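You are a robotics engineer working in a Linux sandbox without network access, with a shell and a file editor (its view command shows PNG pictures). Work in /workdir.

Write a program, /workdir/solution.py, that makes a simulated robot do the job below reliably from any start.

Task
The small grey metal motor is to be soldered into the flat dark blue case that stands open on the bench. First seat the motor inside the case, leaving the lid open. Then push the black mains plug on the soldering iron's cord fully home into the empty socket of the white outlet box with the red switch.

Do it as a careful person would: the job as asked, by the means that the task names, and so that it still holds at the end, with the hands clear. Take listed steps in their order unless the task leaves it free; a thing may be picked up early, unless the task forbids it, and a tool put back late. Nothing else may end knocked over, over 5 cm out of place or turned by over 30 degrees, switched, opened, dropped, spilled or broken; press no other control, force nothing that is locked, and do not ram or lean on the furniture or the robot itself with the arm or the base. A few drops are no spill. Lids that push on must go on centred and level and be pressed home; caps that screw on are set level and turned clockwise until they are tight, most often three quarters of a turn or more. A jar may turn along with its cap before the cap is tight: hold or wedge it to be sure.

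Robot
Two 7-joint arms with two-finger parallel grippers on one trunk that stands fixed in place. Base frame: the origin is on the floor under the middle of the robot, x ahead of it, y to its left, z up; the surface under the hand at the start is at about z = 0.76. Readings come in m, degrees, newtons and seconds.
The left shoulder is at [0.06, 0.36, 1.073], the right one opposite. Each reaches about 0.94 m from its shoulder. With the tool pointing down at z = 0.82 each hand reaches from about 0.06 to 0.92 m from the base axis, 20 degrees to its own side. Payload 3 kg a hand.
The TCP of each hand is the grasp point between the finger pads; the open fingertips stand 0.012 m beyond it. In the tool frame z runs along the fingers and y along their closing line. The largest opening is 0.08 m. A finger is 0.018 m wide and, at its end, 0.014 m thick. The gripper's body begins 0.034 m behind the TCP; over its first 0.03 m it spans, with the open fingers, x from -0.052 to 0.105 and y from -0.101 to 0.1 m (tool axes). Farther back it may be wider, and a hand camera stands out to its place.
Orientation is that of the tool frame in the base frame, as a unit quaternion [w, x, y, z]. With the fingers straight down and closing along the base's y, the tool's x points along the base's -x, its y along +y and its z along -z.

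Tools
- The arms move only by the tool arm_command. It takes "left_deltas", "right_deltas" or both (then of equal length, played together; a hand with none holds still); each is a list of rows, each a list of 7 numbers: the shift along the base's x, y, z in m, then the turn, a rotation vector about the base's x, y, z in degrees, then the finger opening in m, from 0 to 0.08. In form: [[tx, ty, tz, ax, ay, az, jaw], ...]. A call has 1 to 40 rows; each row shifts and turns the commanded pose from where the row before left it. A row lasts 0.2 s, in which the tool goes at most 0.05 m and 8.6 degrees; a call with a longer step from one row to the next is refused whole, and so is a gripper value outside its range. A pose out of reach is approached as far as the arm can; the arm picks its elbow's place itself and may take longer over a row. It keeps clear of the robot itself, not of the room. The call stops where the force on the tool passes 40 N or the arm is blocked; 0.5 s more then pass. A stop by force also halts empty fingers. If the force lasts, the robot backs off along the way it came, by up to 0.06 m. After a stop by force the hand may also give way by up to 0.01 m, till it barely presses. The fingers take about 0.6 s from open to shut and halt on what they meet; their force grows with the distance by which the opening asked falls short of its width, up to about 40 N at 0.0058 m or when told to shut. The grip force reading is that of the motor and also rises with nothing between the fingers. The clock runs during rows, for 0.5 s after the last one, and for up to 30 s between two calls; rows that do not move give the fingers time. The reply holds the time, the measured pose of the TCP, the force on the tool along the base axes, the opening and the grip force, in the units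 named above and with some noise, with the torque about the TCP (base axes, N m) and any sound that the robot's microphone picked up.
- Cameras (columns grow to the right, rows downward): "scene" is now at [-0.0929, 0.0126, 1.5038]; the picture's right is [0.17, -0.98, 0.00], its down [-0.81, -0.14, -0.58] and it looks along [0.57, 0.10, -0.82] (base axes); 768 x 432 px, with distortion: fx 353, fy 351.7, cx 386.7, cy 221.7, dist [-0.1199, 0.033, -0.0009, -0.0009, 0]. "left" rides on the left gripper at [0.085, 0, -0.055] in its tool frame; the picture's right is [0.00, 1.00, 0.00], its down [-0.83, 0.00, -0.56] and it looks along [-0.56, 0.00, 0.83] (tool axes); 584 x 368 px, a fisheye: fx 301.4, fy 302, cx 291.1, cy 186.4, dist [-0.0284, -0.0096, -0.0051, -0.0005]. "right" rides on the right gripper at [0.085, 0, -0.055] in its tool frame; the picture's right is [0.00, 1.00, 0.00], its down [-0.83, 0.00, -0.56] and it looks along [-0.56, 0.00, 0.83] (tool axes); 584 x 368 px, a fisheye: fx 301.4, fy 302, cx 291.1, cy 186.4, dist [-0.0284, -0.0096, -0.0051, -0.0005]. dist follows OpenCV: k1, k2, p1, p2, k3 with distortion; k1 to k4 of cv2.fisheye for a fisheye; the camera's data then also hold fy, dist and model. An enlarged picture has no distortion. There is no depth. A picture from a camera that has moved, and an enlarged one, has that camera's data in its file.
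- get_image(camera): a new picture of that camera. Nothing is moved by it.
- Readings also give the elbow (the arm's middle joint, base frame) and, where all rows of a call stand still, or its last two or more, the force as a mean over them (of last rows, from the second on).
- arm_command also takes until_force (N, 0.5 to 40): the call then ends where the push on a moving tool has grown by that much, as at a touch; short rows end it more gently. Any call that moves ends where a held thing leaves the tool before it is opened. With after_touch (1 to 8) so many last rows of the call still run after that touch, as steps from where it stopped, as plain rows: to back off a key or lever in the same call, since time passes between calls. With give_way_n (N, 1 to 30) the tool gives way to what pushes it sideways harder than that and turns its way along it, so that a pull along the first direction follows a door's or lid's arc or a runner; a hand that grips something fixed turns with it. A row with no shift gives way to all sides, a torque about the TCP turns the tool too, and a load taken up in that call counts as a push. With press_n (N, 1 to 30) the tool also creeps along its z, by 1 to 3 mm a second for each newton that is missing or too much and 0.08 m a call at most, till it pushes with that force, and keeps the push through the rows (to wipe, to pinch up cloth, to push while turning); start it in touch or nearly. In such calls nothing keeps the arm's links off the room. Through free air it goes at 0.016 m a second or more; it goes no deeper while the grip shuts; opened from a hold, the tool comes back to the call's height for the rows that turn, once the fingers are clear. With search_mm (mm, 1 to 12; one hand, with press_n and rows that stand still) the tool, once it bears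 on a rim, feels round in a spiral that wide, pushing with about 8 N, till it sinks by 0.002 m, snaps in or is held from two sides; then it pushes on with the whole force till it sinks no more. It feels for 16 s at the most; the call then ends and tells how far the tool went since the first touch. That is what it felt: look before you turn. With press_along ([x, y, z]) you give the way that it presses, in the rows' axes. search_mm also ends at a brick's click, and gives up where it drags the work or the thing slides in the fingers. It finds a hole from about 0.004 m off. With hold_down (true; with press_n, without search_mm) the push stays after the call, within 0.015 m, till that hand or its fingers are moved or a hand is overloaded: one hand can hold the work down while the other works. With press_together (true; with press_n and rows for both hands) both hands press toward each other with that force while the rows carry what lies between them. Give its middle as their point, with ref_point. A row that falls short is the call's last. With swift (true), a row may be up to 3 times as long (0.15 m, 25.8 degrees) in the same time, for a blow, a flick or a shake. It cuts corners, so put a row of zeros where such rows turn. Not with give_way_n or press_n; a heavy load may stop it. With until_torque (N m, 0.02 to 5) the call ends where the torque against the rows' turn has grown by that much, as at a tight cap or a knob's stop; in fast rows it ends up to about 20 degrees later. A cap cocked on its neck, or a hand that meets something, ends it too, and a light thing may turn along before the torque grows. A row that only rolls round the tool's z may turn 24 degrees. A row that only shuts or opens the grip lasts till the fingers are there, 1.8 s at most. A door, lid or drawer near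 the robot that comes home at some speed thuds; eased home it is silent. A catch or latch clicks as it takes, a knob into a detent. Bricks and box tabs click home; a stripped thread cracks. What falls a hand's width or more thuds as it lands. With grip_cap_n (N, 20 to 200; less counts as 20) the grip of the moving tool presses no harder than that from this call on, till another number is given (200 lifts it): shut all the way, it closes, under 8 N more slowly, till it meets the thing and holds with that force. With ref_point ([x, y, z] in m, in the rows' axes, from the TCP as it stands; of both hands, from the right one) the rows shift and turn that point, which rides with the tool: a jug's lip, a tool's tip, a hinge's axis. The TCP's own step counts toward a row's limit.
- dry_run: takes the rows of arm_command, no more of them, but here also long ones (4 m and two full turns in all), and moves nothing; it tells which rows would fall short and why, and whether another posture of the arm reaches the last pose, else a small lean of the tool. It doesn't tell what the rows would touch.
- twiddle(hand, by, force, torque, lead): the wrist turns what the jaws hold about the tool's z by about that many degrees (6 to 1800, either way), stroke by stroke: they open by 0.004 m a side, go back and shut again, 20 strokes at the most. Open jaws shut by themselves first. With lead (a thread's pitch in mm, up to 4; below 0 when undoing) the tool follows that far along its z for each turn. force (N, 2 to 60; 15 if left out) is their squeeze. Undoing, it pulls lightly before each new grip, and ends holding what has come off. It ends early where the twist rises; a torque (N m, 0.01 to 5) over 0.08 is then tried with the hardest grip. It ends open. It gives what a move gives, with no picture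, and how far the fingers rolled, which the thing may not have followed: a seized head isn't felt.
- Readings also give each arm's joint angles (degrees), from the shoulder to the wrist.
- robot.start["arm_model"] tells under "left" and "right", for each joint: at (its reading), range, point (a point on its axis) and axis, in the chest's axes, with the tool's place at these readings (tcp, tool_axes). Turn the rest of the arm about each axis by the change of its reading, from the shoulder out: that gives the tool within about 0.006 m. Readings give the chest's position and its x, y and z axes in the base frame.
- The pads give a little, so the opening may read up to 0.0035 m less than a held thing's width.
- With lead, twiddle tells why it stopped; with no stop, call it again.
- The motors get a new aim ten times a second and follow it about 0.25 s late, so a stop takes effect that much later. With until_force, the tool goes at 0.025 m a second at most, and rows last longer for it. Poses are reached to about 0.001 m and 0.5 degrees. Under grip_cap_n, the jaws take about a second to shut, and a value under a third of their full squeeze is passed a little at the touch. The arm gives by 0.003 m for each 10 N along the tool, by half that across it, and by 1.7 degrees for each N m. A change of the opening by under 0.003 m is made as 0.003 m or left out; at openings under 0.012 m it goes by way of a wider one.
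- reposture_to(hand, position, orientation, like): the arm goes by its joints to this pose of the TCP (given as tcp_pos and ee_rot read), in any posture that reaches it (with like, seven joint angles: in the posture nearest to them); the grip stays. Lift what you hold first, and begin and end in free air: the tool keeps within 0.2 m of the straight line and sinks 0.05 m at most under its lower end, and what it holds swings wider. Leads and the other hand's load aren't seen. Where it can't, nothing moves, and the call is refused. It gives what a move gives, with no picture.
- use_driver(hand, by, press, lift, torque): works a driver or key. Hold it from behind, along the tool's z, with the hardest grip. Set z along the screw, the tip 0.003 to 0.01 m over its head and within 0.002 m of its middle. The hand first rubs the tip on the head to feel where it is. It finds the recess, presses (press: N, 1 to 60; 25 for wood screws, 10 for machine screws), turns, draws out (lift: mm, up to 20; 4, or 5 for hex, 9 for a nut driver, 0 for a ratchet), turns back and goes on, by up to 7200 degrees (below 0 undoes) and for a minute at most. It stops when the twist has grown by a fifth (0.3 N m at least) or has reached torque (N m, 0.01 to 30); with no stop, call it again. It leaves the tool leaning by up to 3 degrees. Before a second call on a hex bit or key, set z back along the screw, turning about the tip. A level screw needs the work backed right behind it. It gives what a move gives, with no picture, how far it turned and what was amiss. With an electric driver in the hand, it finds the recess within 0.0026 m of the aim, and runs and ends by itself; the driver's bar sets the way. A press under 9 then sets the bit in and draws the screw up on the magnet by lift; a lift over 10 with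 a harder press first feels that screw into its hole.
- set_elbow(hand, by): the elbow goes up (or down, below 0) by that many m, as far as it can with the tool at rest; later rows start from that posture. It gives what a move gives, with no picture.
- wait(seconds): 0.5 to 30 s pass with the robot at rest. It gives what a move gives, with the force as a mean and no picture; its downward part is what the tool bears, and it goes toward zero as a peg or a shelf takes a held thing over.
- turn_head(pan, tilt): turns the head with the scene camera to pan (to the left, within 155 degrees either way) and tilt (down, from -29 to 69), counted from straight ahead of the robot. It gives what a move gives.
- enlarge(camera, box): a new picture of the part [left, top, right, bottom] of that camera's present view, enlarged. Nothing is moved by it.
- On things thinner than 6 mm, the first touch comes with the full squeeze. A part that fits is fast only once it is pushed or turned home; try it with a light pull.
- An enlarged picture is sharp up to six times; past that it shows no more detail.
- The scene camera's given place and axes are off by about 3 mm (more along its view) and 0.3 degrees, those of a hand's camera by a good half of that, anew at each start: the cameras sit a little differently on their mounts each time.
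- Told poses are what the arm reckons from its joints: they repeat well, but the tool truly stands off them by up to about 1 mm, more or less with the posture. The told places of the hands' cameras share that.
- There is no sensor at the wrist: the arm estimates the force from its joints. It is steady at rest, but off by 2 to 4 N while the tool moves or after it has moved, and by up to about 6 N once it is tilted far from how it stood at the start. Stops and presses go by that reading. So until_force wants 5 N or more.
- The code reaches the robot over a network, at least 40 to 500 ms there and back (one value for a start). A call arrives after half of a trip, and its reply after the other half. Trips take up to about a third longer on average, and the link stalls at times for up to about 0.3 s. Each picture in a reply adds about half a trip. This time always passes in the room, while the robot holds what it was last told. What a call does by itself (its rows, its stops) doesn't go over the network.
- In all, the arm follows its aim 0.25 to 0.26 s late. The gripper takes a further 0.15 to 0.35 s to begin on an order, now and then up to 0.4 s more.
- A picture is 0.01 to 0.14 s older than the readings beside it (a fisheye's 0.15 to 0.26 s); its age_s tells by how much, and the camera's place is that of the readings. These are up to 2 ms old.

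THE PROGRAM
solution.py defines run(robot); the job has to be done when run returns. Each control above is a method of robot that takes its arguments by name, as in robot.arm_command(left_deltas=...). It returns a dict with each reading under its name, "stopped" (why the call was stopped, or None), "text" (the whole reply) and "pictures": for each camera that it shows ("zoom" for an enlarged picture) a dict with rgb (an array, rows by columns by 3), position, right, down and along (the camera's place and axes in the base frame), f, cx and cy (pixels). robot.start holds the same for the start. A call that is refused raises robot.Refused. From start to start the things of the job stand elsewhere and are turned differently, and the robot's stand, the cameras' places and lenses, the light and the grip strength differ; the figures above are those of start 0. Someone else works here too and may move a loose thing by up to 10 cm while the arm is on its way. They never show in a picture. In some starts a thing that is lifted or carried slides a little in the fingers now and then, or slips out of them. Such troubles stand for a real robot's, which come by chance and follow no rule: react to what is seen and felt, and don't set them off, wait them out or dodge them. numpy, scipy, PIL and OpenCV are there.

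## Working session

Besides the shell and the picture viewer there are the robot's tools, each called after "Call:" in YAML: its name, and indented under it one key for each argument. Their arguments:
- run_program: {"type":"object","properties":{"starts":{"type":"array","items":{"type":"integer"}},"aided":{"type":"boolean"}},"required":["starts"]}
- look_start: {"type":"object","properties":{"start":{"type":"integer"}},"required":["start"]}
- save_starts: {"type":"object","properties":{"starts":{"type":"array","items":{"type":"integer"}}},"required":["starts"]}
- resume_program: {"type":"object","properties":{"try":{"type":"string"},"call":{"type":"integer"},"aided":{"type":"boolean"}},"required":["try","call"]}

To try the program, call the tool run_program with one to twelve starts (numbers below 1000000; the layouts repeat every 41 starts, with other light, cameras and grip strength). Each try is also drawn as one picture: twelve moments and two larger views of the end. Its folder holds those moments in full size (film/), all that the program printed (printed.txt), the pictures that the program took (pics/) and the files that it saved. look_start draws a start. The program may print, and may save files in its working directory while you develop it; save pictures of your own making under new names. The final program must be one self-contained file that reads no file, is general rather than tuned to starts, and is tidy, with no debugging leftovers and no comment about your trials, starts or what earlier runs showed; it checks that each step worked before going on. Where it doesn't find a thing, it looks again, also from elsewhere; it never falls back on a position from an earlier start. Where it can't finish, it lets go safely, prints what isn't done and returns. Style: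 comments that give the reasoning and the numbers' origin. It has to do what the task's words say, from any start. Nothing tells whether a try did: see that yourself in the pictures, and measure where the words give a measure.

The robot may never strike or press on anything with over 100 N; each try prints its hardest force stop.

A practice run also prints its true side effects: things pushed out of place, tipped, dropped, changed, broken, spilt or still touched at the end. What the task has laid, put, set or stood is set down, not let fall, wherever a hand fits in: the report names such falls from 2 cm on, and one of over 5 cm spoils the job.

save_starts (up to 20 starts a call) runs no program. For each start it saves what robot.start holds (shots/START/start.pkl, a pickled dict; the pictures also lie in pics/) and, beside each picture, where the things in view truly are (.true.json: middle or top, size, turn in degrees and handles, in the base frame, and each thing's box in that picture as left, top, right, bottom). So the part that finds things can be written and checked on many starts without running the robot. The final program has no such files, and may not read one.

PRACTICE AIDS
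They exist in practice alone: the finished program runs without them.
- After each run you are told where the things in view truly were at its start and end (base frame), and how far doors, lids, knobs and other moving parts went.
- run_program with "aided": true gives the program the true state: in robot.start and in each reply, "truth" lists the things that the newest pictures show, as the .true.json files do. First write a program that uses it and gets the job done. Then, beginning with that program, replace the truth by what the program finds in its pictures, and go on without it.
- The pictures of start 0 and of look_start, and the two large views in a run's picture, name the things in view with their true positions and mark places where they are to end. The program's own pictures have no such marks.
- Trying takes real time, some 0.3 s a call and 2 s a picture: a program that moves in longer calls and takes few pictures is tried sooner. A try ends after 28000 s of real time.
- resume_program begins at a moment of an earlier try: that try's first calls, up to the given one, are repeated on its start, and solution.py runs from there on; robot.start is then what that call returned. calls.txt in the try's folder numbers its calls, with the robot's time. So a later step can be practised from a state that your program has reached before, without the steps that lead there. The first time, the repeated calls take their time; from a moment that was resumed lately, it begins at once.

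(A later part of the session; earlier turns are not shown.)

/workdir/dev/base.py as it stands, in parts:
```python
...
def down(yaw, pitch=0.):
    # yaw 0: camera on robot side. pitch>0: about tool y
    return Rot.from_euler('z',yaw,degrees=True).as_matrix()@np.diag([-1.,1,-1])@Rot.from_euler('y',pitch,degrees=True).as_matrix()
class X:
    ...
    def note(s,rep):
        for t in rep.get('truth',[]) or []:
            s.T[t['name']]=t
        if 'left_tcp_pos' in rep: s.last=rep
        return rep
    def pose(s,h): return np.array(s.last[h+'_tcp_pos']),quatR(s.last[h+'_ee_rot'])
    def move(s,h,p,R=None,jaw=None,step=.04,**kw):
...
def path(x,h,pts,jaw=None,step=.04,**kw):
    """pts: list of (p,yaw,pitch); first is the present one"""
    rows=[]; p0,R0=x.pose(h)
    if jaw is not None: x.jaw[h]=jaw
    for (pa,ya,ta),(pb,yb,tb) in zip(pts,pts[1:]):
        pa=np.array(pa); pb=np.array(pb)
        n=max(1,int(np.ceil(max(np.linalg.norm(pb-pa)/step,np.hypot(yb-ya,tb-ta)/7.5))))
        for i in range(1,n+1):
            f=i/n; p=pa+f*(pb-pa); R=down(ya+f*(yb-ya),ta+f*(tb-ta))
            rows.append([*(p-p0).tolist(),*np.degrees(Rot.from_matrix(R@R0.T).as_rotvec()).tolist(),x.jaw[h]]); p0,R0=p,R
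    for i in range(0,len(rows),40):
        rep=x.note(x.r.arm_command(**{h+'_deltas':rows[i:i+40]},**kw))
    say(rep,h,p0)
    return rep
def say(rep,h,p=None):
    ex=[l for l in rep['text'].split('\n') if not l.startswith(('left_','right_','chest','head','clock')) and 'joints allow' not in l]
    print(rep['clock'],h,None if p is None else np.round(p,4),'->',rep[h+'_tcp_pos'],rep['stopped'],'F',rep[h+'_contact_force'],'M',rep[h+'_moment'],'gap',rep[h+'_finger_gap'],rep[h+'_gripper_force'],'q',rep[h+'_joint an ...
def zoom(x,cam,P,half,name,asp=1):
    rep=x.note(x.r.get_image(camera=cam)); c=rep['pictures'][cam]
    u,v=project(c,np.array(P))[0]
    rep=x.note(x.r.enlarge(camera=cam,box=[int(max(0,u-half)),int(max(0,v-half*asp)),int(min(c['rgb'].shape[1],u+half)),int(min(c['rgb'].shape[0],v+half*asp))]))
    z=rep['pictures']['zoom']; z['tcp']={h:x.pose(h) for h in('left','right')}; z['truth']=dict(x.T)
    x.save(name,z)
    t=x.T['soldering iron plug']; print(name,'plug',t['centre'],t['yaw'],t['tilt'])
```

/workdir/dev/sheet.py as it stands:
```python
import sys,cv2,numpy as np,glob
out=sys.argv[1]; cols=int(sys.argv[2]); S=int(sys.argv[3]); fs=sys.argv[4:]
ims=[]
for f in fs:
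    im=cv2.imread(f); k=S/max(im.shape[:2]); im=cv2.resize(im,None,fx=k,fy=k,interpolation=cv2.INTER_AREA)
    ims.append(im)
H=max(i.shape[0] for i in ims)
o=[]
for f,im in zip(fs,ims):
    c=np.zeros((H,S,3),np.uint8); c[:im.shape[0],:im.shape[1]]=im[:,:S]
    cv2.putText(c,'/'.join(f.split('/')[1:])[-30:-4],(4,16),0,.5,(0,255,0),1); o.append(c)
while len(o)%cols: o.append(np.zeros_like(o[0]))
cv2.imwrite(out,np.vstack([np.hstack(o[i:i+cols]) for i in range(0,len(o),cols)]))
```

View /workdir/pics/a.png

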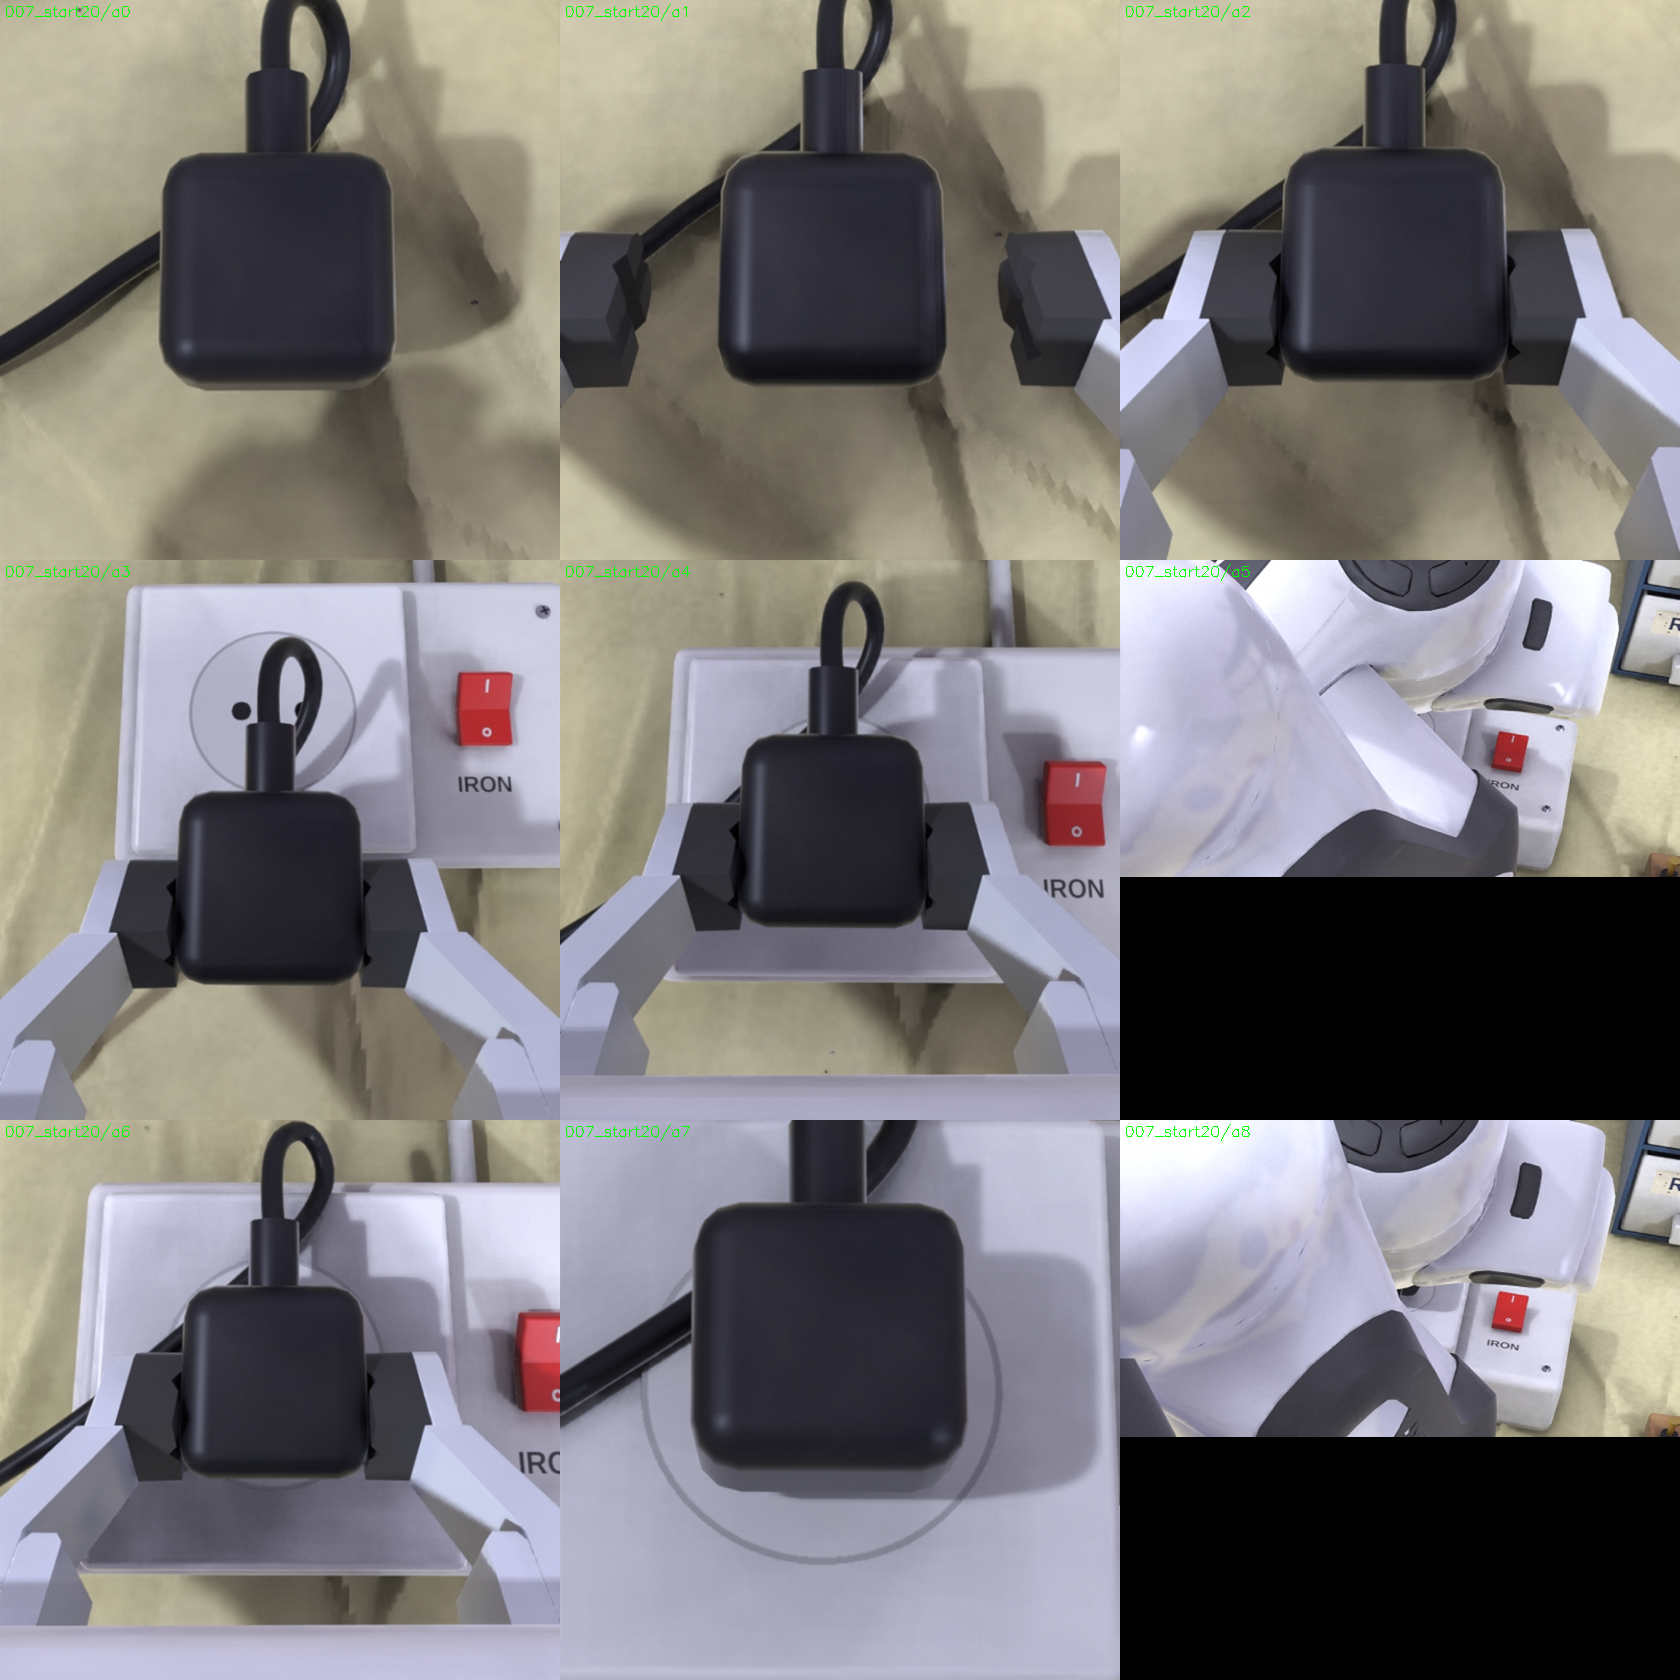

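```bash
cd /workdir; cat dev/base.py > solution.py; cat >> solution.py <<'E'
def run(robot):
    x=X(robot)
    t=x.T['soldering iron plug']; pl=np.array(t['centre'])+[0,0,.0095]; so=np.array(x.T['socket']['centre'])
    h='left' if pl[1]>0 else 'right'; o='right' if h=='left' else 'left'; sg=1 if h=='left' else -1
    cord=t['yaw']-90; turn=(180-cord+180)%360-180
    lo,hi=(-215,90) if h=='left' else (-90,215)
    yaw=min([cord+180*k for k in range(-3,4) if lo<cord+180*k<hi and lo<cord+180*k+turn<hi],key=abs)
    print(h,'cord',cord,'turn',turn,'yaw',yaw)
    x.move(o,[.4,-.45*sg,1.07]); x.move(h,[.4,.45*sg,1.07])
    robot.turn_head(pan=5,tilt=45)
    C=np.array([.7,.15,.8])
    zoom(x,'scene',C,110,'a0',.56)
    g=pl+[0,0,.004]
    p0,_=x.pose(h)
    path(x,h,[(p0,0,0),(g+[0,0,.2],yaw,0),(g+[0,0,.05],yaw,0)],jaw=.06)
    path(x,h,[(g+[0,0,.05],yaw,0),(g,yaw,0)],step=.015)
    path(x,h,[(g,yaw,0),(g,yaw,0)],jaw=0)
    up=np.array([0,0,.15])
    path(x,h,[(g,yaw,0),(g+up,yaw,0)],step=.025)
    zoom(x,'scene',C,110,'a1',.56)
    path(x,h,[(g+up,yaw,0),(g+up,yaw+turn,0)])
    zoom(x,'scene',C,110,'a2',.56)
    yaw+=turn
    g2=g+[0,0,.0]
    path(x,h,[(g+up,yaw,0),(g2+[0,0,.01],yaw,0)],step=.02)
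    path(x,h,[(g2+[0,0,.01],yaw,0),(g2,yaw,0)],step=.003)
    zoom(x,'scene',C,110,'a3',.56)
    path(x,h,[(g2,yaw,0),(g2,yaw,0)],jaw=.06)
    zoom(x,h,pl,110,'a4')
    path(x,h,[(g2,yaw,0),(g2+up,yaw,0),([.4,.45*sg,1.07],0,0)])
    zoom(x,'scene',C,110,'a5',.56)
E
```

```text
(no output)
```

Call:
run_program:
  starts: [20,9,26,3]
  aided: true

```text
start 20: the program ran to its end; ended at 40 s after 24 calls; force stops 0; side effects: none; picture: runs/008_start20/film.png
truly, at the start (base frame, m): small motor middle [0.292, 0.102, 0.77], turned -143.0 degrees; flat bit case middle [0.554, 0.136, 0.768], turned 84.0 degrees; soldering iron plug middle [0.73, 0.04, 0.781], turned 59.0 degrees; socket middle [0.885, 0.04, 0.79], turned -90.0 degrees; bit case lid middle [0.549, 0.092, 0.816], turned to 95.0 degrees (shut 0.0, open 95.0); steel parts dish middle [0.67, -0.18, 0.77], turned -90.0 degrees; white solvent dish middle [0.59, -0.29, 0.777], turned -90.0 degrees; soldering iron cord middle [0.61, 0.28, 0.765]; large screwdriver middle [0.71, 0.335, 0.771], turned -15.0 degrees; blue bottle cap middle [0.75, -0.295, 0.871], turned -90.0 degrees; nipper handle middle [0.715, 0.34, 0.778], turned to 29.8 degrees (shut 0.0, open 30.0); small screwdriver middle [0.733, 0.292, 0.767], turned -18.0 degrees; alcohol bottle middle [0.75, -0.295, 0.818], turned -90.0 degrees; spliced stiff wire middle [0.772, -0.194, 0.763], turned -82.0 degrees; wire nippers middle [0.708, 0.387, 0.767], turned 5.0 degrees
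truly, at the end (base frame, m): small motor middle [0.292, 0.102, 0.77], turned -143.0 degrees; flat bit case middle [0.554, 0.136, 0.768], turned 84.0 degrees; soldering iron plug middle [0.726, 0.038, 0.781], turned -40.0 degrees; socket middle [0.885, 0.04, 0.79], turned -90.0 degrees; large screwdriver middle [0.71, 0.335, 0.771], turned -15.0 degrees; white solvent dish middle [0.59, -0.29, 0.777], turned -90.0 degrees; soldering iron cord middle [0.602, 0.269, 0.765]; black meter lead middle [0.673, 0.531, 0.763]; wire nippers middle [0.708, 0.387, 0.767], turned 5.0 degrees; blue bottle cap middle [0.75, -0.295, 0.871], turned -90.0 degrees; soldering iron middle [0.684, 0.595, 0.772], turned 0.0 degrees; tweezer leaf middle [0.702, 0.529, 0.769], turned to 3.2 degrees (shut 0.0, open 3.0); curved tweezers middle [0.707, 0.532, 0.765], turned 46.0 degrees; nipper handle middle [0.715, 0.34, 0.778], turned to 29.8 degrees (shut 0.0, open 30.0)
truly, parts that move: bit case lid turns from 0 (shut) to 95 (open) degrees: 95 at the start, 95 to 95 on the way, 95 at the end; nipper handle turns from 0 (shut) to 30 (open) degrees: 29.8 at the start, 29.8 to 29.8 on the way, 29.8 at the end; tweezer leaf turns from 0 (shut) to 3 (open) degrees: 3.2 at the start, 3.2 to 3.2 on the way, 3.2 at the end; bench outlet switch turns from -12 (shut) to 12 (open) degrees: -12 at the start, -12 to -12 on the way, -12 at the end
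left cord -31.0 turn -149.0 yaw -31.0
move right [ 0.4  -0.45  1.07] -> [0.4007, -0.4493, 1.0707] None [-0.7, 0.2, 0.1] 0.0799 []
move left [0.4  0.45 1.07] -> [0.3993, 0.4496, 1.0691] None [0.5, -0.5, 2.0] 0.0799 []
a0 plug [0.73, 0.04, 0.781] 59.0 1
12.4 left [0.73   0.04   0.8445] -> [0.7308, 0.0395, 0.846] None F [-0.4, -1.1, 0.8] M [0.11, -0.03, -0.04] gap 0.0599 0.0 q [19.5, 50.7, 8.3, 75.5, -8.2, 54.3, -1.4] []
14.0 left [0.73   0.04   0.7945] -> [0.7298, 0.0404, 0.7943] None F [0.3, -0.8, 1.7] M [0.18, 0.12, 0.08] gap 0.0599 0.1 q [19.9, 55.7, 7.8, 74.6, -8.6, 50.2, -1.1] []
15.6 left [0.73   0.04   0.7945] -> [0.7297, 0.0397, 0.7942] None F [-0.1, -0.5, 0.7] M [0.22, 0.11, 0.0] gap 0.034 38.9 q [19.6, 55.6, 8.1, 74.8, -8.3, 49.9, -1.4] []
18.1 left [0.73   0.04   0.9445] -> [0.7301, 0.0403, 0.9446] None F [-0.4, -0.5, -0.1] M [0.12, 0.05, -0.12] gap 0.034 39.1 q [19.1, 43.2, 9.2, 73.4, -6.9, 64.3, -2.1] []
a1 plug [0.731, 0.04, 0.932] 59.0 0
23.9 left [0.73   0.04   0.9445] -> [0.7305, 0.04, 0.9446] None F [-0.3, -2.2, -0.6] M [0.28, 0.01, -0.05] gap 0.034 39.3 q [3.2, 47.5, 33.1, 73.2, -26.1, 66.6, -142.2] []
a2 plug [0.73, 0.04, 0.932] -89.0 0
27.6 left [0.73   0.04   0.8045] -> [0.7295, 0.0397, 0.8043] None F [-0.8, 0.2, 0.3] M [0.04, -0.07, 0.11] gap 0.034 39.2 q [5.5, 58.8, 28.7, 73.9, -30.3, 54.7, -140.1] []
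29.2 left [0.73   0.04   0.7945] -> [0.7303, 0.0396, 0.7952] None F [-0.6, -0.4, 1.7] M [0.21, 0.01, 0.11] gap 0.034 39.5 q [5.8, 60.2, 28.5, 72.6, -30.2, 54.8, -140.5] []
a3 plug [0.729, 0.04, 0.782] -90.0 1
31.7 left [0.73   0.04   0.7945] -> [0.7301, 0.0408, 0.7939] None F [-0.1, -0.6, 1.7] M [0.23, 0.01, 0.05] gap 0.0599 0.1 q [5.6, 59.9, 28.3, 73.4, -30.5, 54.0, -140.1] []
a4 plug [0.726, 0.038, 0.781] -40.0 5
39.1 left [0.4  0.45 1.07] -> [0.3993, 0.4493, 1.0693] None F [0.6, -1.8, 0.7] M [0.26, -0.09, -0.03] gap 0.0599 0.0 q [-31.9, -37.0, 15.9, 152.5, 10.4, 63.7, -23.9] []
a5 plug [0.726, 0.038, 0.781] -40.0 5

start 9: the program ran to its end; ended at 25 s after 24 calls; force stops 2, the hardest at 53 N; side effects: plastic case lid was changed; picture: runs/008_start9/film.png
truly, at the start (base frame, m): small motor middle [0.292, 0.055, 0.77], turned -71.0 degrees; flat bit case middle [0.71, 0.073, 0.768], turned 12.0 degrees; soldering iron plug middle [0.66, -0.068, 0.781], turned -89.0 degrees; socket middle [0.885, 0.04, 0.79], turned -90.0 degrees; blue bottle cap middle [0.75, -0.295, 0.871], turned -90.0 degrees; steel parts dish middle [0.67, -0.18, 0.77], turned -90.0 degrees; soldering iron cord middle [0.566, 0.253, 0.765]; alcohol bottle middle [0.75, -0.295, 0.818], turned -90.0 degrees; white solvent dish middle [0.59, -0.29, 0.777], turned -90.0 degrees; large screwdriver middle [0.71, 0.335, 0.771], turned -15.0 degrees; spliced stiff wire middle [0.772, -0.194, 0.763], turned -82.0 degrees; bit case lid middle [0.667, 0.063, 0.816], turned to 95.0 degrees (shut 0.0, open 95.0); nipper handle middle [0.715, 0.34, 0.778], turned to 29.8 degrees (shut 0.0, open 30.0); small screwdriver middle [0.733, 0.292, 0.767], turned -18.0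 degrees; test lamp middle [0.84, -0.145, 0.784], turned -85.0 degrees; wire nippers middle [0.708, 0.387, 0.767], turned 5.0 degrees
truly, at the end (base frame, m): small motor middle [0.292, 0.055, 0.77], turned -71.0 degrees; flat bit case middle [0.71, 0.073, 0.768], turned 12.0 degrees; soldering iron plug middle [0.665, -0.068, 0.781], turned -85.0 degrees; socket middle [0.885, 0.04, 0.79], turned -90.0 degrees; large screwdriver middle [0.71, 0.335, 0.771], turned -15.0 degrees; white solvent dish middle [0.59, -0.29, 0.777], turned -90.0 degrees; iron temperature wheel middle [0.624, 0.596, 0.778], turned to 25.0 degrees (shut -125.0, open 125.0); soldering iron cord middle [0.563, 0.25, 0.764]; black meter lead middle [0.673, 0.531, 0.763]; wire nippers middle [0.708, 0.387, 0.767], turned 5.0 degrees; soldering iron middle [0.684, 0.595, 0.772], turned 0.0 degrees; blue bottle cap middle [0.75, -0.295, 0.871], turned -90.0 degrees; tweezer leaf middle [0.702, 0.529, 0.769], turned to 3.2 degrees (shut 0.0, open 3.0); curved tweezers middle [0.707, 0.532, 0.765], turned 46.0 degrees; nipper handle middle [0.715, 0.34, 0.778], turned to 29.8 degrees (shut 0.0, open 30.0)
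truly, parts that move: bit case lid turns from 0 (shut) to 95 (open) degrees: 95 at the start, 85.7 to 95 on the way, 85.7 at the end; nipper handle turns from 0 (shut) to 30 (open) degrees: 29.8 at the start, 29.8 to 29.8 on the way, 29.8 at the end; bench outlet switch turns from -12 (shut) to 12 (open) degrees: -12 at the start, -12 to -12 on the way, -12 at the end; iron temperature wheel turns from -125 (shut) to 125 (open) degrees: 25 at the start, 25 to 25 on the way, 25 at the end; tweezer leaf turns from 0 (shut) to 3 (open) degrees: 3.2 at the start, 3.2 to 3.2 on the way, 3.2 at the end
right [ 0.66   -0.068   0.7945] -> [0.665, -0.0637, 0.8132] None F [-2.0, 0.4, 28.8] M [2.67, -0.44, 0.29] gap 0.06 0.1 q [17.0, 40.9, 9.3, 100.5, -5.3, 35.6, 26.4] []
12.4 right [ 0.66   -0.068   0.7945] -> [0.6676, -0.0626, 0.8113] stopped in row 1 (right hand): the force on the tool passed its limit at 53 N (the readings are from after the stop); the commanded pose is now the measured one F [-1.1, 1.6, -1.5] M [-0.1, -0.09, 0.09] gap 0.0619 0.0 q [17.3, 41.3, 9.0, 99.8, -5.3, 36.2, 27.0] ['stops so far: 1, the hardest at 53 N', 'stopped in row 1 (right hand): the force on the tool passed its limit at 53 N (the readings are from after the stop); the commanded pose is now the measured one']
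14.3 right [ 0.66   -0.068   0.9445] -> [0.6597, -0.0683, 0.9465] None F [-1.6, 1.2, -4.7] M [-0.07, -0.07, -0.16] gap 0.0327 43.0 q [18.7, 28.0, 8.4, 98.6, -5.1, 53.7, 28.3] ['stops so far: 1, the hardest at 53 N']
a1 plug [0.663, -0.069, 0.915] -90.0 2
15.4 right [ 0.66   -0.068   0.9445] -> [0.6597, -0.0685, 0.9442] None F [-1.8, -0.7, -2.1] M [0.14, -0.11, 0.02] gap 0.0327 42.9 q [18.7, 28.2, 8.3, 98.7, -5.1, 53.4, 28.8] ['stops so far: 1, the hardest at 53 N']
a2 plug [0.664, -0.069, 0.912] -90.0 2
17.8 right [ 0.66   -0.068   0.8045] -> [0.662, -0.0677, 0.8126] None F [-1.8, -3.4, 11.4] M [0.13, 0.15, 0.06] gap 0.0327 42.9 q [19.9, 41.2, 6.6, 98.5, -6.8, 40.8, 30.2] ['stops so far: 1, the hardest at 53 N']
19.3 right [ 0.66   -0.068   0.7945] -> [0.6658, -0.0677, 0.8101] stopped in row 4 (right hand): the force on the tool passed its limit at 44 N (the readings are from after the stop); the commanded pose is now the measured one F [-1.6, 1.5, 3.2] M [-0.14, 0.15, -0.01] gap 0.0327 42.8 q [20.2, 41.6, 6.2, 98.4, -7.0, 39.7, 30.6] ['stops so far: 2, the hardest at 53 N', 'stopped in row 4 (right hand): the force on the tool passed its limit at 44 N (the readings are from after the stop); the commanded pose is now the measured one']
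a3 plug [0.668, -0.068, 0.781] -90.0 4
20.9 right [ 0.66   -0.068   0.7945] -> [0.6594, -0.0683, 0.7935] None F [-1.0, -0.6, -2.5] M [0.12, -0.06, -0.07] gap 0.0597 0.1 q [20.1, 42.9, 6.4, 98.6, -7.0, 39.0, 30.1] ['stops so far: 2, the hardest at 53 N']
a4 plug [0.665, -0.068, 0.781] -85.0 3
25.0 right [ 0.4  -0.45  1.07] -> [0.399, -0.4493, 1.0702] None F [-1.6, 0.8, -0.7] M [-0.04, 0.06, -0.12] gap 0.0597 0.0 q [-3.1, -36.3, -10.8, 152.6, -6.9, 63.2, -8.5] ['stops so far: 2, the hardest at 53 N']
a5 plug [0.665, -0.068, 0.781] -85.0 3

start 26: the program ran to its end; ended at 34 s after 24 calls; force stops 0; side effects: none; picture: runs/008_start26/film.png
truly, at the start (base frame, m): small motor middle [0.314, -0.013, 0.77], turned -84.0 degrees; flat bit case middle [0.6, -0.029, 0.768], turned 16.0 degrees; soldering iron plug middle [0.577, 0.163, 0.781], turned -119.0 degrees; socket middle [0.885, 0.04, 0.79], turned -90.0 degrees; blue bottle cap middle [0.75, -0.295, 0.871], turned -90.0 degrees; soldering iron cord middle [0.568, 0.303, 0.765]; large screwdriver middle [0.71, 0.335, 0.771], turned -15.0 degrees; nipper handle middle [0.715, 0.34, 0.778], turned to 29.8 degrees (shut 0.0, open 30.0); small screwdriver middle [0.733, 0.292, 0.767], turned -18.0 degrees; wire nippers middle [0.708, 0.387, 0.767], turned 5.0 degrees; bit case lid middle [0.558, -0.041, 0.816], turned to 95.0 degrees (shut 0.0, open 95.0); alcohol bottle middle [0.75, -0.295, 0.818], turned -90.0 degrees; white solvent dish middle [0.59, -0.29, 0.777], turned -90.0 degrees; steel parts dish middle [0.67, -0.18, 0.77], turned -90.0 degrees; red test probe middle [0.77, 0.368, 0.77], turned -137.0 degrees; old toothbrush middle [0.793, 0.354, 0.767], turned -37.0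 degrees
truly, at the end (base frame, m): small motor middle [0.314, -0.013, 0.77], turned -84.0 degrees; flat bit case middle [0.6, -0.029, 0.768], turned 16.0 degrees; soldering iron plug middle [0.576, 0.163, 0.781], turned -98.0 degrees; socket middle [0.885, 0.04, 0.79], turned -90.0 degrees; soldering iron cord middle [0.558, 0.29, 0.765]; large screwdriver middle [0.71, 0.335, 0.771], turned -15.0 degrees; white solvent dish middle [0.59, -0.29, 0.777], turned -90.0 degrees; black meter lead middle [0.673, 0.531, 0.763]; blue bottle cap middle [0.75, -0.295, 0.871], turned -90.0 degrees; wire nippers middle [0.708, 0.387, 0.767], turned 5.0 degrees; soldering iron middle [0.684, 0.595, 0.772], turned 0.0 degrees; tweezer leaf middle [0.702, 0.529, 0.769], turned to 3.2 degrees (shut 0.0, open 3.0); curved tweezers middle [0.707, 0.532, 0.765], turned 46.0 degrees; nipper handle middle [0.715, 0.34, 0.778], turned to 29.8 degrees (shut 0.0, open 30.0)
truly, parts that move: nipper handle turns from 0 (shut) to 30 (open) degrees: 29.8 at the start, 29.8 to 29.8 on the way, 29.8 at the end; bit case lid turns from 0 (shut) to 95 (open) degrees: 95 at the start, 95 to 95 on the way, 95 at the end; iron temperature wheel turns from -125 (shut) to 125 (open) degrees: 25 at the start, 25 to 25 on the way, 25 at the end; tweezer leaf turns from 0 (shut) to 3 (open) degrees: 3.2 at the start, 3.2 to 3.2 on the way, 3.2 at the end; bench outlet switch turns from -12 (shut) to 12 (open) degrees: -12 at the start, -12 to -12 on the way, -12 at the end
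left cord -209.0 turn 29.0 yaw -29.0
move right [ 0.4  -0.45  1.07] -> [0.4005, -0.4488, 1.0697] None [1.8, -2.1, 0.5] 0.0799 []
move left [0.4  0.45 1.07] -> [0.4, 0.4501, 1.0698] None [-0.2, 1.2, -0.1] 0.0799 []
a0 plug [0.577, 0.163, 0.781] -119.0 1
11.7 left [0.577  0.163  0.8445] -> [0.5778, 0.1631, 0.8454] None F [-0.4, 1.7, 0.0] M [-0.12, -0.16, 0.06] gap 0.0599 0.1 q [12.7, 22.1, 7.8, 126.4, -5.6, 31.8, -4.3] []
13.3 left [0.577  0.163  0.7945] -> [0.5766, 0.1629, 0.7931] None F [0.9, 1.9, 0.0] M [-0.19, 0.06, 0.09] gap 0.0599 0.0 q [13.7, 28.9, 6.5, 125.5, -7.3, 25.9, -3.0] []
14.9 left [0.577  0.163  0.7945] -> [0.5774, 0.163, 0.7954] None F [0.2, 2.3, -0.3] M [-0.26, -0.05, 0.08] gap 0.034 36.3 q [13.6, 28.7, 6.6, 125.4, -7.2, 26.2, -3.1] []
17.2 left [0.577  0.163  0.9445] -> [0.5764, 0.1631, 0.9441] None F [-0.1, 2.4, -2.0] M [-0.21, -0.04, 0.02] gap 0.034 36.2 q [11.5, 10.5, 9.5, 125.4, -2.4, 44.3, -6.3] []
a1 plug [0.576, 0.163, 0.931] -119.0 1
19.9 left [0.577  0.163  0.9445] -> [0.5774, 0.1634, 0.9443] None F [1.6, 0.8, -2.1] M [-0.09, 0.16, 0.07] gap 0.034 36.0 q [14.0, 10.5, 6.9, 125.3, -1.9, 44.2, 22.0] []
a2 plug [0.577, 0.163, 0.931] -90.0 1
23.5 left [0.577  0.163  0.8045] -> [0.5765, 0.162, 0.8045] None F [1.6, 0.9, 0.0] M [-0.09, 0.17, 0.09] gap 0.034 35.7 q [15.4, 27.3, 5.1, 125.9, -5.2, 27.0, 24.4] []
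25.1 left [0.577  0.163  0.7945] -> [0.5774, 0.1639, 0.7946] None F [1.2, 0.6, 0.6] M [-0.04, 0.17, 0.06] gap 0.034 36.3 q [15.5, 28.7, 4.8, 125.6, -5.3, 26.0, 24.8] []
a3 plug [0.577, 0.164, 0.782] -90.0 1
27.7 left [0.577  0.163  0.7945] -> [0.5775, 0.1627, 0.7943] None F [1.0, 0.8, 0.4] M [-0.09, 0.1, 0.05] gap 0.0599 0.0 q [15.5, 28.7, 4.9, 125.4, -5.5, 26.0, 24.5] []
a4 plug [0.576, 0.163, 0.781] -98.0 2
32.3 left [0.4  0.45 1.07] -> [0.3985, 0.4501, 1.0694] None F [1.5, -1.1, -1.0] M [0.18, 0.03, 0.13] gap 0.0599 0.0 q [-2.9, -36.3, -11.1, 152.7, -7.3, 63.3, -8.4] []
a5 plug [0.576, 0.163, 0.781] -98.0 2

start 3: the program ran to its end; ended at 29 s after 24 calls; force stops 0; side effects: none; picture: runs/008_start3/film.png
truly, at the start (base frame, m): small motor middle [0.41, -0.085, 0.77], turned 134.0 degrees; flat bit case middle [0.543, 0.12, 0.768], turned -107.0 degrees; soldering iron plug middle [0.68, 0.006, 0.781], turned -123.0 degrees; socket middle [0.885, 0.04, 0.79], turned -90.0 degrees; blue bottle cap middle [0.75, -0.295, 0.871], turned -90.0 degrees; bit case lid middle [0.556, 0.162, 0.816], turned to 95.0 degrees (shut 0.0, open 95.0); white solvent dish middle [0.59, -0.29, 0.777], turned -90.0 degrees; large screwdriver middle [0.71, 0.335, 0.771], turned -15.0 degrees; soldering iron cord middle [0.594, 0.283, 0.765]; steel parts dish middle [0.67, -0.18, 0.77], turned -90.0 degrees; nipper handle middle [0.715, 0.34, 0.778], turned to 29.8 degrees (shut 0.0, open 30.0); wire nippers middle [0.708, 0.387, 0.767], turned 5.0 degrees; alcohol bottle middle [0.75, -0.295, 0.818], turned -90.0 degrees; small screwdriver middle [0.733, 0.292, 0.767], turned -18.0 degrees; red test probe middle [0.77, 0.368, 0.77], turned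 -137.0 degrees; black test probe middle [0.759, 0.439, 0.766], turned 10.0 degrees
truly, at the end (base frame, m): small motor middle [0.41, -0.085, 0.77], turned 134.0 degrees; flat bit case middle [0.543, 0.12, 0.768], turned -107.0 degrees; soldering iron plug middle [0.697, 0.002, 0.775], turned -86.0 degrees; socket middle [0.885, 0.04, 0.79], turned -90.0 degrees; large screwdriver middle [0.71, 0.335, 0.771], turned -15.0 degrees; white solvent dish middle [0.59, -0.29, 0.777], turned -90.0 degrees; soldering iron cord middle [0.589, 0.27, 0.768]; bit case lid middle [0.556, 0.162, 0.816], turned to 95.0 degrees (shut 0.0, open 95.0); black meter lead middle [0.673, 0.531, 0.763]; wire nippers middle [0.708, 0.387, 0.767], turned 5.0 degrees; blue bottle cap middle [0.75, -0.295, 0.871], turned -90.0 degrees; soldering iron middle [0.684, 0.595, 0.772], turned 0.0 degrees; tweezer leaf middle [0.702, 0.529, 0.769], turned to 3.2 degrees (shut 0.0, open 3.0); curved tweezers middle [0.707, 0.532, 0.765], turned 46.0 degrees; nipper handle middle [0.715, 0.34, 0.778], turned to 29.8 degrees (shut 0.0, open 30.0)
truly, parts that move: bit case lid turns from 0 (shut) to 95 (open) degrees: 95 at the start, 95 to 95 on the way, 95 at the end; nipper handle turns from 0 (shut) to 30 (open) degrees: 29.8 at the start, 29.8 to 29.8 on the way, 29.8 at the end; iron temperature wheel turns from -125 (shut) to 125 (open) degrees: 25 at the start, 25 to 25 on the way, 25 at the end; tweezer leaf turns from 0 (shut) to 3 (open) degrees: 3.2 at the start, 3.2 to 3.2 on the way, 3.2 at the end; bench outlet switch turns from -12 (shut) to 12 (open) degrees: -12 at the start, -12 to -12 on the way, -12 at the end
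left cord -213.0 turn 33.0 yaw -33.0
move right [ 0.4  -0.45  1.07] -> [0.3993, -0.4497, 1.0698] None [-0.8, 0.5, 0.3] 0.0801 []
move left [0.4  0.45 1.07] -> [0.4006, 0.4505, 1.0696] None [-0.1, -0.3, -1.4] 0.0801 []
a0 plug [0.68, 0.006, 0.781] -123.0 1
11.1 left [0.68   0.006  0.8445] -> [0.6804, 0.0059, 0.8438] None F [-0.6, 0.5, -1.5] M [-0.15, -0.01, -0.01] gap 0.0598 0.2 q [20.7, 45.5, 11.2, 85.7, -10.7, 49.8, 2.4] []
13.2 left [0.68   0.006  0.7945] -> [0.6799, 0.0049, 0.7948] None F [-0.3, 0.1, -0.3] M [-0.06, 0.13, 0.07] gap 0.0598 0.0 q [21.5, 50.6, 10.3, 84.5, -11.3, 45.8, 3.3] []
15.0 left [0.68   0.006  0.7945] -> [0.6803, 0.0062, 0.7949] None F [-0.6, 0.3, -0.3] M [-0.23, -0.11, 0.1] gap 0.0339 43.1 q [21.1, 50.8, 10.6, 84.1, -11.1, 46.5, 2.5] []
17.0 left [0.68   0.006  0.9445] -> [0.6795, 0.0063, 0.9445] None F [-0.3, 1.0, -2.2] M [-0.12, 0.07, 0.05] gap 0.0339 42.5 q [20.0, 36.9, 12.4, 84.7, -8.8, 59.3, 1.3] []
a1 plug [0.68, 0.006, 0.931] -123.0 1
19.0 left [0.68   0.006  0.9445] -> [0.6797, 0.006, 0.9442] None F [-0.2, 0.3, -0.6] M [-0.16, 0.06, -0.03] gap 0.0339 43.5 q [24.5, 36.5, 6.7, 84.9, -4.7, 58.7, 32.5] []
a2 plug [0.681, 0.006, 0.931] -90.0 1
21.5 left [0.68   0.006  0.8045] -> [0.6805, 0.0058, 0.8043] None F [0.1, 1.0, -1.0] M [-0.24, -0.05, 0.2] gap 0.0339 42.7 q [25.1, 49.2, 5.7, 84.7, -5.6, 46.4, 32.9] []
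22.9 left [0.68   0.006  0.7945] -> [0.6806, 0.0064, 0.7949] None F [-0.7, 0.3, -1.2] M [-0.12, -0.04, -0.03] gap 0.0339 42.6 q [25.2, 50.0, 5.5, 85.0, -6.0, 45.0, 32.7] []
a3 plug [0.681, 0.006, 0.782] -90.0 1
24.5 left [0.68   0.006  0.7945] -> [0.6792, 0.0054, 0.7947] None F [0.2, -0.1, 0.5] M [-0.05, 0.03, -0.07] gap 0.0598 0.0 q [25.5, 50.3, 5.3, 84.3, -5.9, 46.1, 33.3] []
a4 plug [0.697, 0.002, 0.775] -86.0 50
29.0 left [0.4  0.45 1.07] -> [0.3995, 0.4499, 1.0697] None F [0.2, 0.5, -0.4] M [0.08, 0.16, -0.02] gap 0.0598 0.0 q [-1.0, -36.6, -13.0, 152.7, -8.2, 63.2, -7.7] []
a5 plug [0.697, 0.002, 0.775] -86.0 50
```

```bash
cd /workdir; ds=$(ls -d runs/*|tail -4); for d in $ds; do echo $d; grep -E "cord|plug|leant" $d/printed.txt|cut -c1-200; done; python3 dev/sheet.py pics/a.png 4 520 $(for d in $ds; do ls $d/a[0235].png; done)
```

```text
runs/008_start20
left cord -31.0 turn -149.0 yaw -31.0
a0 plug [0.73, 0.04, 0.781] 59.0 1
a1 plug [0.731, 0.04, 0.932] 59.0 0
a2 plug [0.73, 0.04, 0.932] -89.0 0
a3 plug [0.729, 0.04, 0.782] -90.0 1
a4 plug [0.726, 0.038, 0.781] -40.0 5
a5 plug [0.726, 0.038, 0.781] -40.0 5
runs/008_start26
left cord -209.0 turn 29.0 yaw -29.0
a0 plug [0.577, 0.163, 0.781] -119.0 1
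a1 plug [0.576, 0.163, 0.931] -119.0 1
a2 plug [0.577, 0.163, 0.931] -90.0 1
a3 plug [0.577, 0.164, 0.782] -90.0 1
a4 plug [0.576, 0.163, 0.781] -98.0 2
a5 plug [0.576, 0.163, 0.781] -98.0 2
runs/008_start3
left cord -213.0 turn 33.0 yaw -33.0
a0 plug [0.68, 0.006, 0.781] -123.0 1
a1 plug [0.68, 0.006, 0.931] -123.0 1
a2 plug [0.681, 0.006, 0.931] -90.0 1
a3 plug [0.681, 0.006, 0.782] -90.0 1
a4 plug [0.697, 0.002, 0.775] -86.0 50
a5 plug [0.697, 0.002, 0.775] -86.0 50
runs/008_start9
right cord -179.0 turn -1.0 yaw 1.0
a0 plug [0.66, -0.068, 0.781] -89.0 0
a1 plug [0.663, -0.069, 0.915] -90.0 2
a2 plug [0.664, -0.069, 0.912] -90.0 2
a3 plug [0.668, -0.068, 0.781] -90.0 4
a4 plug [0.665, -0.068, 0.781] -85.0 3
a5 plug [0.665, -0.068, 0.781] -85.0 3
```

View /workdir/pics/a.png

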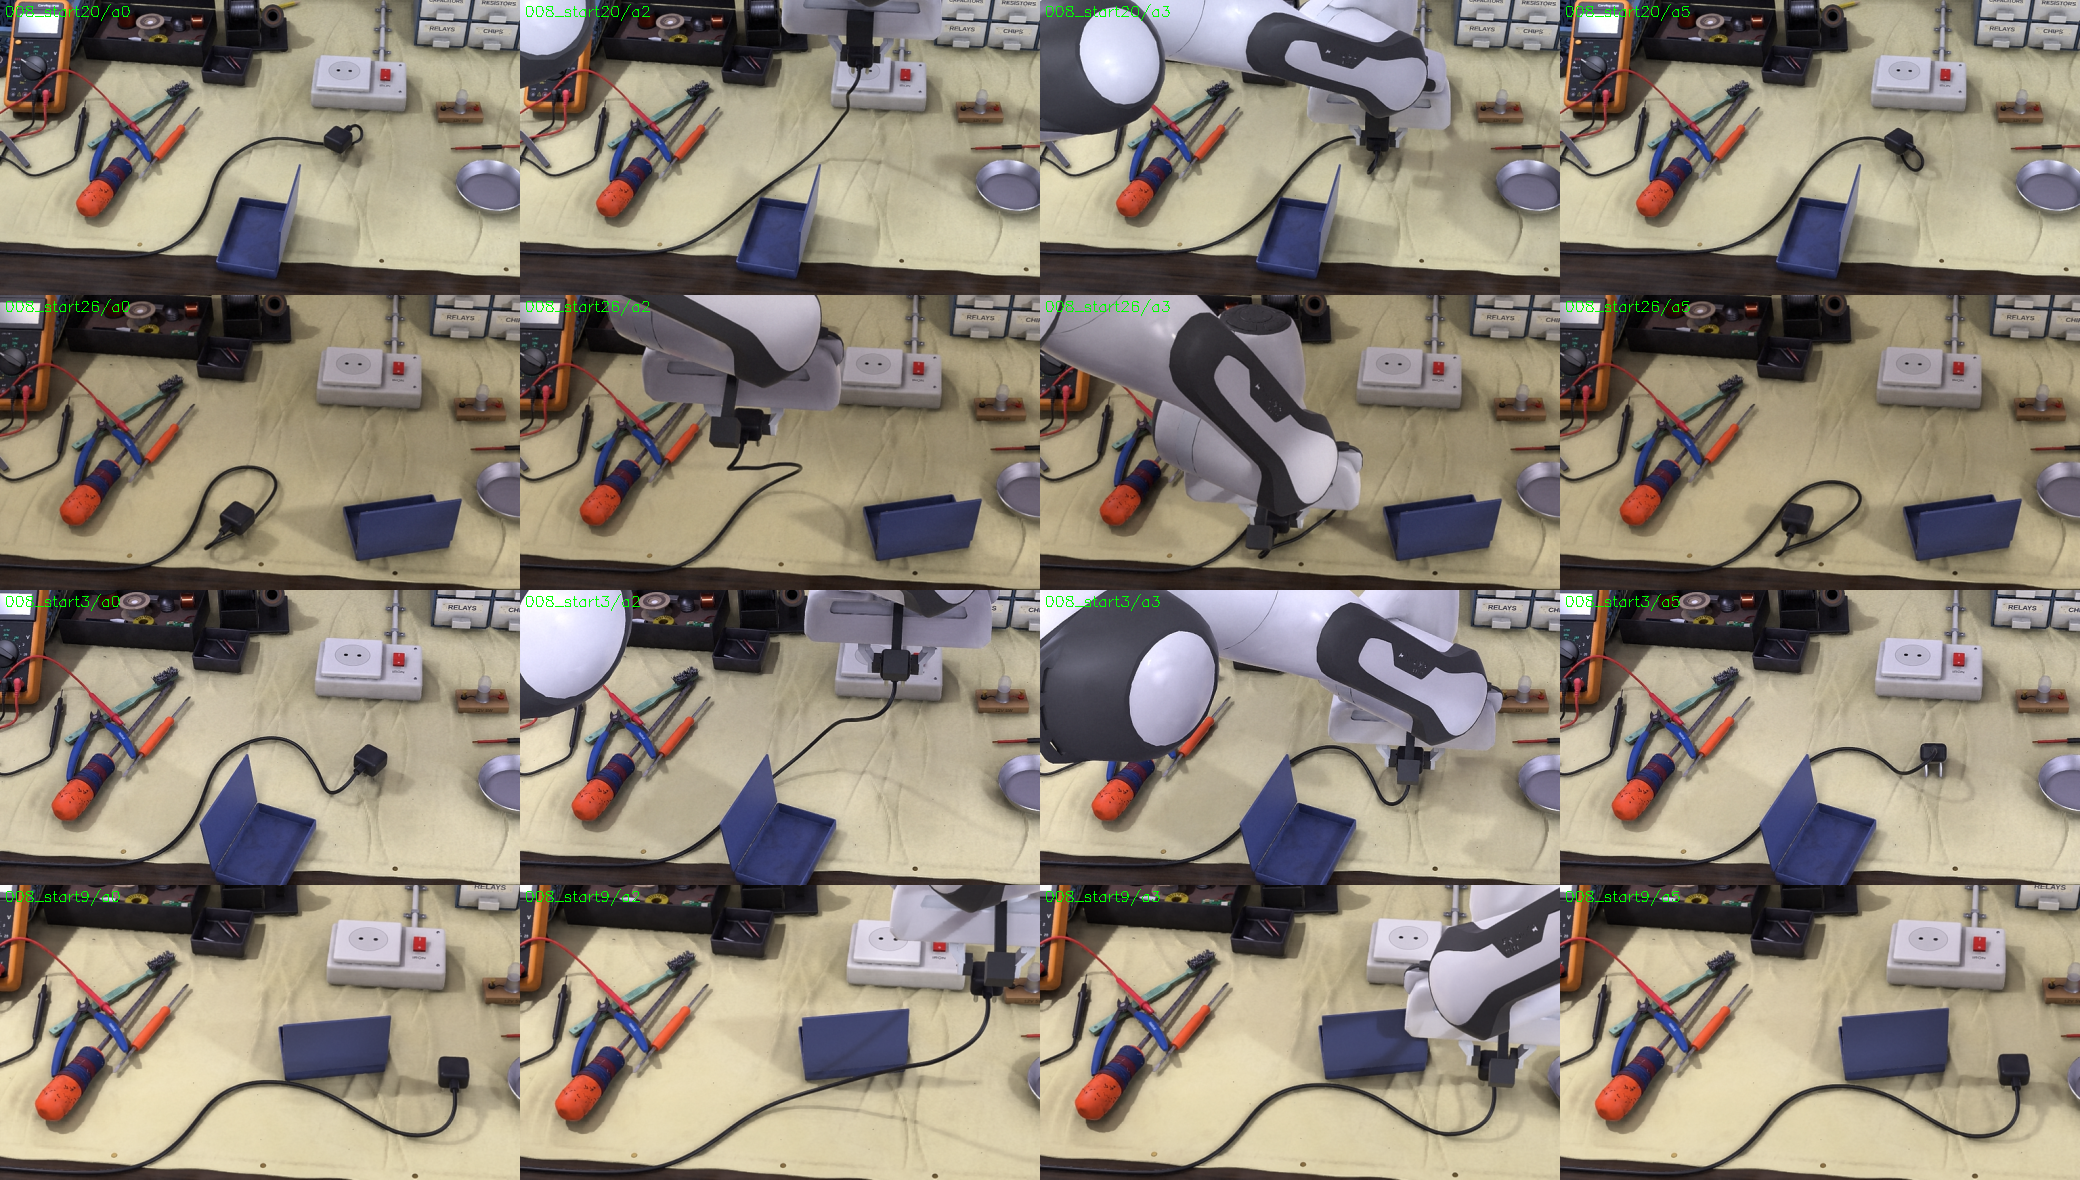

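```bash
cd /workdir; python3 - <<'E'
s=open('dev/base.py').read()
s=s.replace("""'M',rep[h+'_moment'],'gap',rep[h+'_finger_gap'],rep[h+'_gripper_force'],'q',rep[h+'_joint angles'],ex)""","""'gap',rep[h+'_finger_gap'],rep[h+'_gripper_force'],ex)""")
s=s.replace("rows=[]; p0,R0=x.pose(h)","rows=[]; p0,R0=np.array(pts[0][0]),down(*pts[0][1:])")
s+='''
CAMR=np.array([[0,1,0],[-.8274,0,-.5617],[-.5617,0,.8274]]).T
def campose(pos,target,up):
    a=np.array(target,float)-pos; a/=np.linalg.norm(a); d=-(np.array(up,float)-a*(a@up)); d/=np.linalg.norm(d)
    R=np.c_[np.cross(d,a),d,a]@CAMR.T; R=Rot.from_matrix(R).as_matrix()
    return np.array(pos)-R@[.085,0,-.055],R
'''
open('dev/base.py','w').write(s)
E
cat dev/base.py > solution.py; cat >> solution.py <<'E'
def run(robot):
    x=X(robot)
    t=x.T['soldering iron plug']; pl=np.array(t['centre'])+[0,0,.0095]; so=np.array(x.T['socket']['centre'])
    h='left'; o='right'; sg=1
    cord=t['yaw']-90; head=(cord+180+50)%360-50; yaw=head-180
    x.move(o,[.4,-.45*sg,1.07]); x.move(h,[.4,.45*sg,1.07])
    e=np.array([np.cos(np.radians(head)),np.sin(np.radians(head)),0])
    pad=pl-e*.006+[0,0,.002]
    g=pad+[0,0,.004]
    p0,_=x.pose(h)
    path(x,h,[(p0,0,0),(g+[0,0,.2],yaw,0),(g+[0,0,.05],yaw,0)],jaw=.06)
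    path(x,h,[(g+[0,0,.05],yaw,0),(g,yaw,0)],step=.015)
    path(x,h,[(g,yaw,0),(g,yaw,0)],jaw=0,grip_cap_n=20)
    up=np.array([0,0,.15])
    pad=np.array([.75,.04,pad[2]]); g2=pad+[0,0,.004]
    path(x,h,[(g,yaw,0),(g+up,yaw,0),(g2+up,-180,0)],step=.025)
    yaw=-180
    x.move(o,*campose([.74,-.17,.93],g2+up,[0,0,-1.]))
    zoom(x,o,g2+up-[0,0,.012],49,'b0')
    x.move(o,*campose([.74,-.17,.90],g2,[0,0,-1.]))
    path(x,h,[(g2+up,yaw,0),(g2+[0,0,.01],yaw,0)],step=.02)
    path(x,h,[(g2+[0,0,.01],yaw,0),(g2-[0,0,.005],yaw,0)],step=.003)
    zoom(x,o,g2-[0,0,.012],49,'b1')
    zoom(x,h,g2-[0,0,.004],90,'b2')
    pad=pad-[0,0,.005]
    P=lambda a:(pad-down(yaw,a)[:,2]*.004,yaw,a)
    for k in range(2):
        path(x,h,[P(a) for a in np.arange(0,17,2)+16*k])
        zoom(x,o,g2-[0,0,.012],49,f'b{3+k}')
    th=32
    path(x,h,[P(th),P(th)],grip_cap_n=200)
    R2=down(-180,th); tgt=np.array([so[0]-.006,so[1],.8135+.002])-R2[:,2]*.004
    path(x,h,[P(th),(P(th)[0]+[0,0,.08],yaw,th),(tgt+[-.07,0,.04],-180,th)])
    zoom(x,h,tgt+[-.04,0,.02],130,'b5')
    x.move(o,*campose([.76,-.17,.90],tgt,[0,0,-1.]))
    path(x,h,[(tgt+[-.07,0,.04],-180,th),(tgt+[-.06,0,.025],-180,th),(tgt+[0,0,.024],-180,th)],step=.01)
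    zoom(x,o,tgt,49,'b6')
    rep=x.note(robot.arm_command(left_deltas=[[0,0,-.002,0,0,0,0]]*5,until_force=8)); say(rep,h)
    for i in range(3):
        rep=x.note(robot.arm_command(left_deltas=[[0]*7]*15,press_n=28,press_along=[0,0,-1])); say(rep,h)
        zoom(x,o,tgt,49,'b7')
    zoom(x,h,tgt,130,'b8')
E
```

```text
(no output)
```

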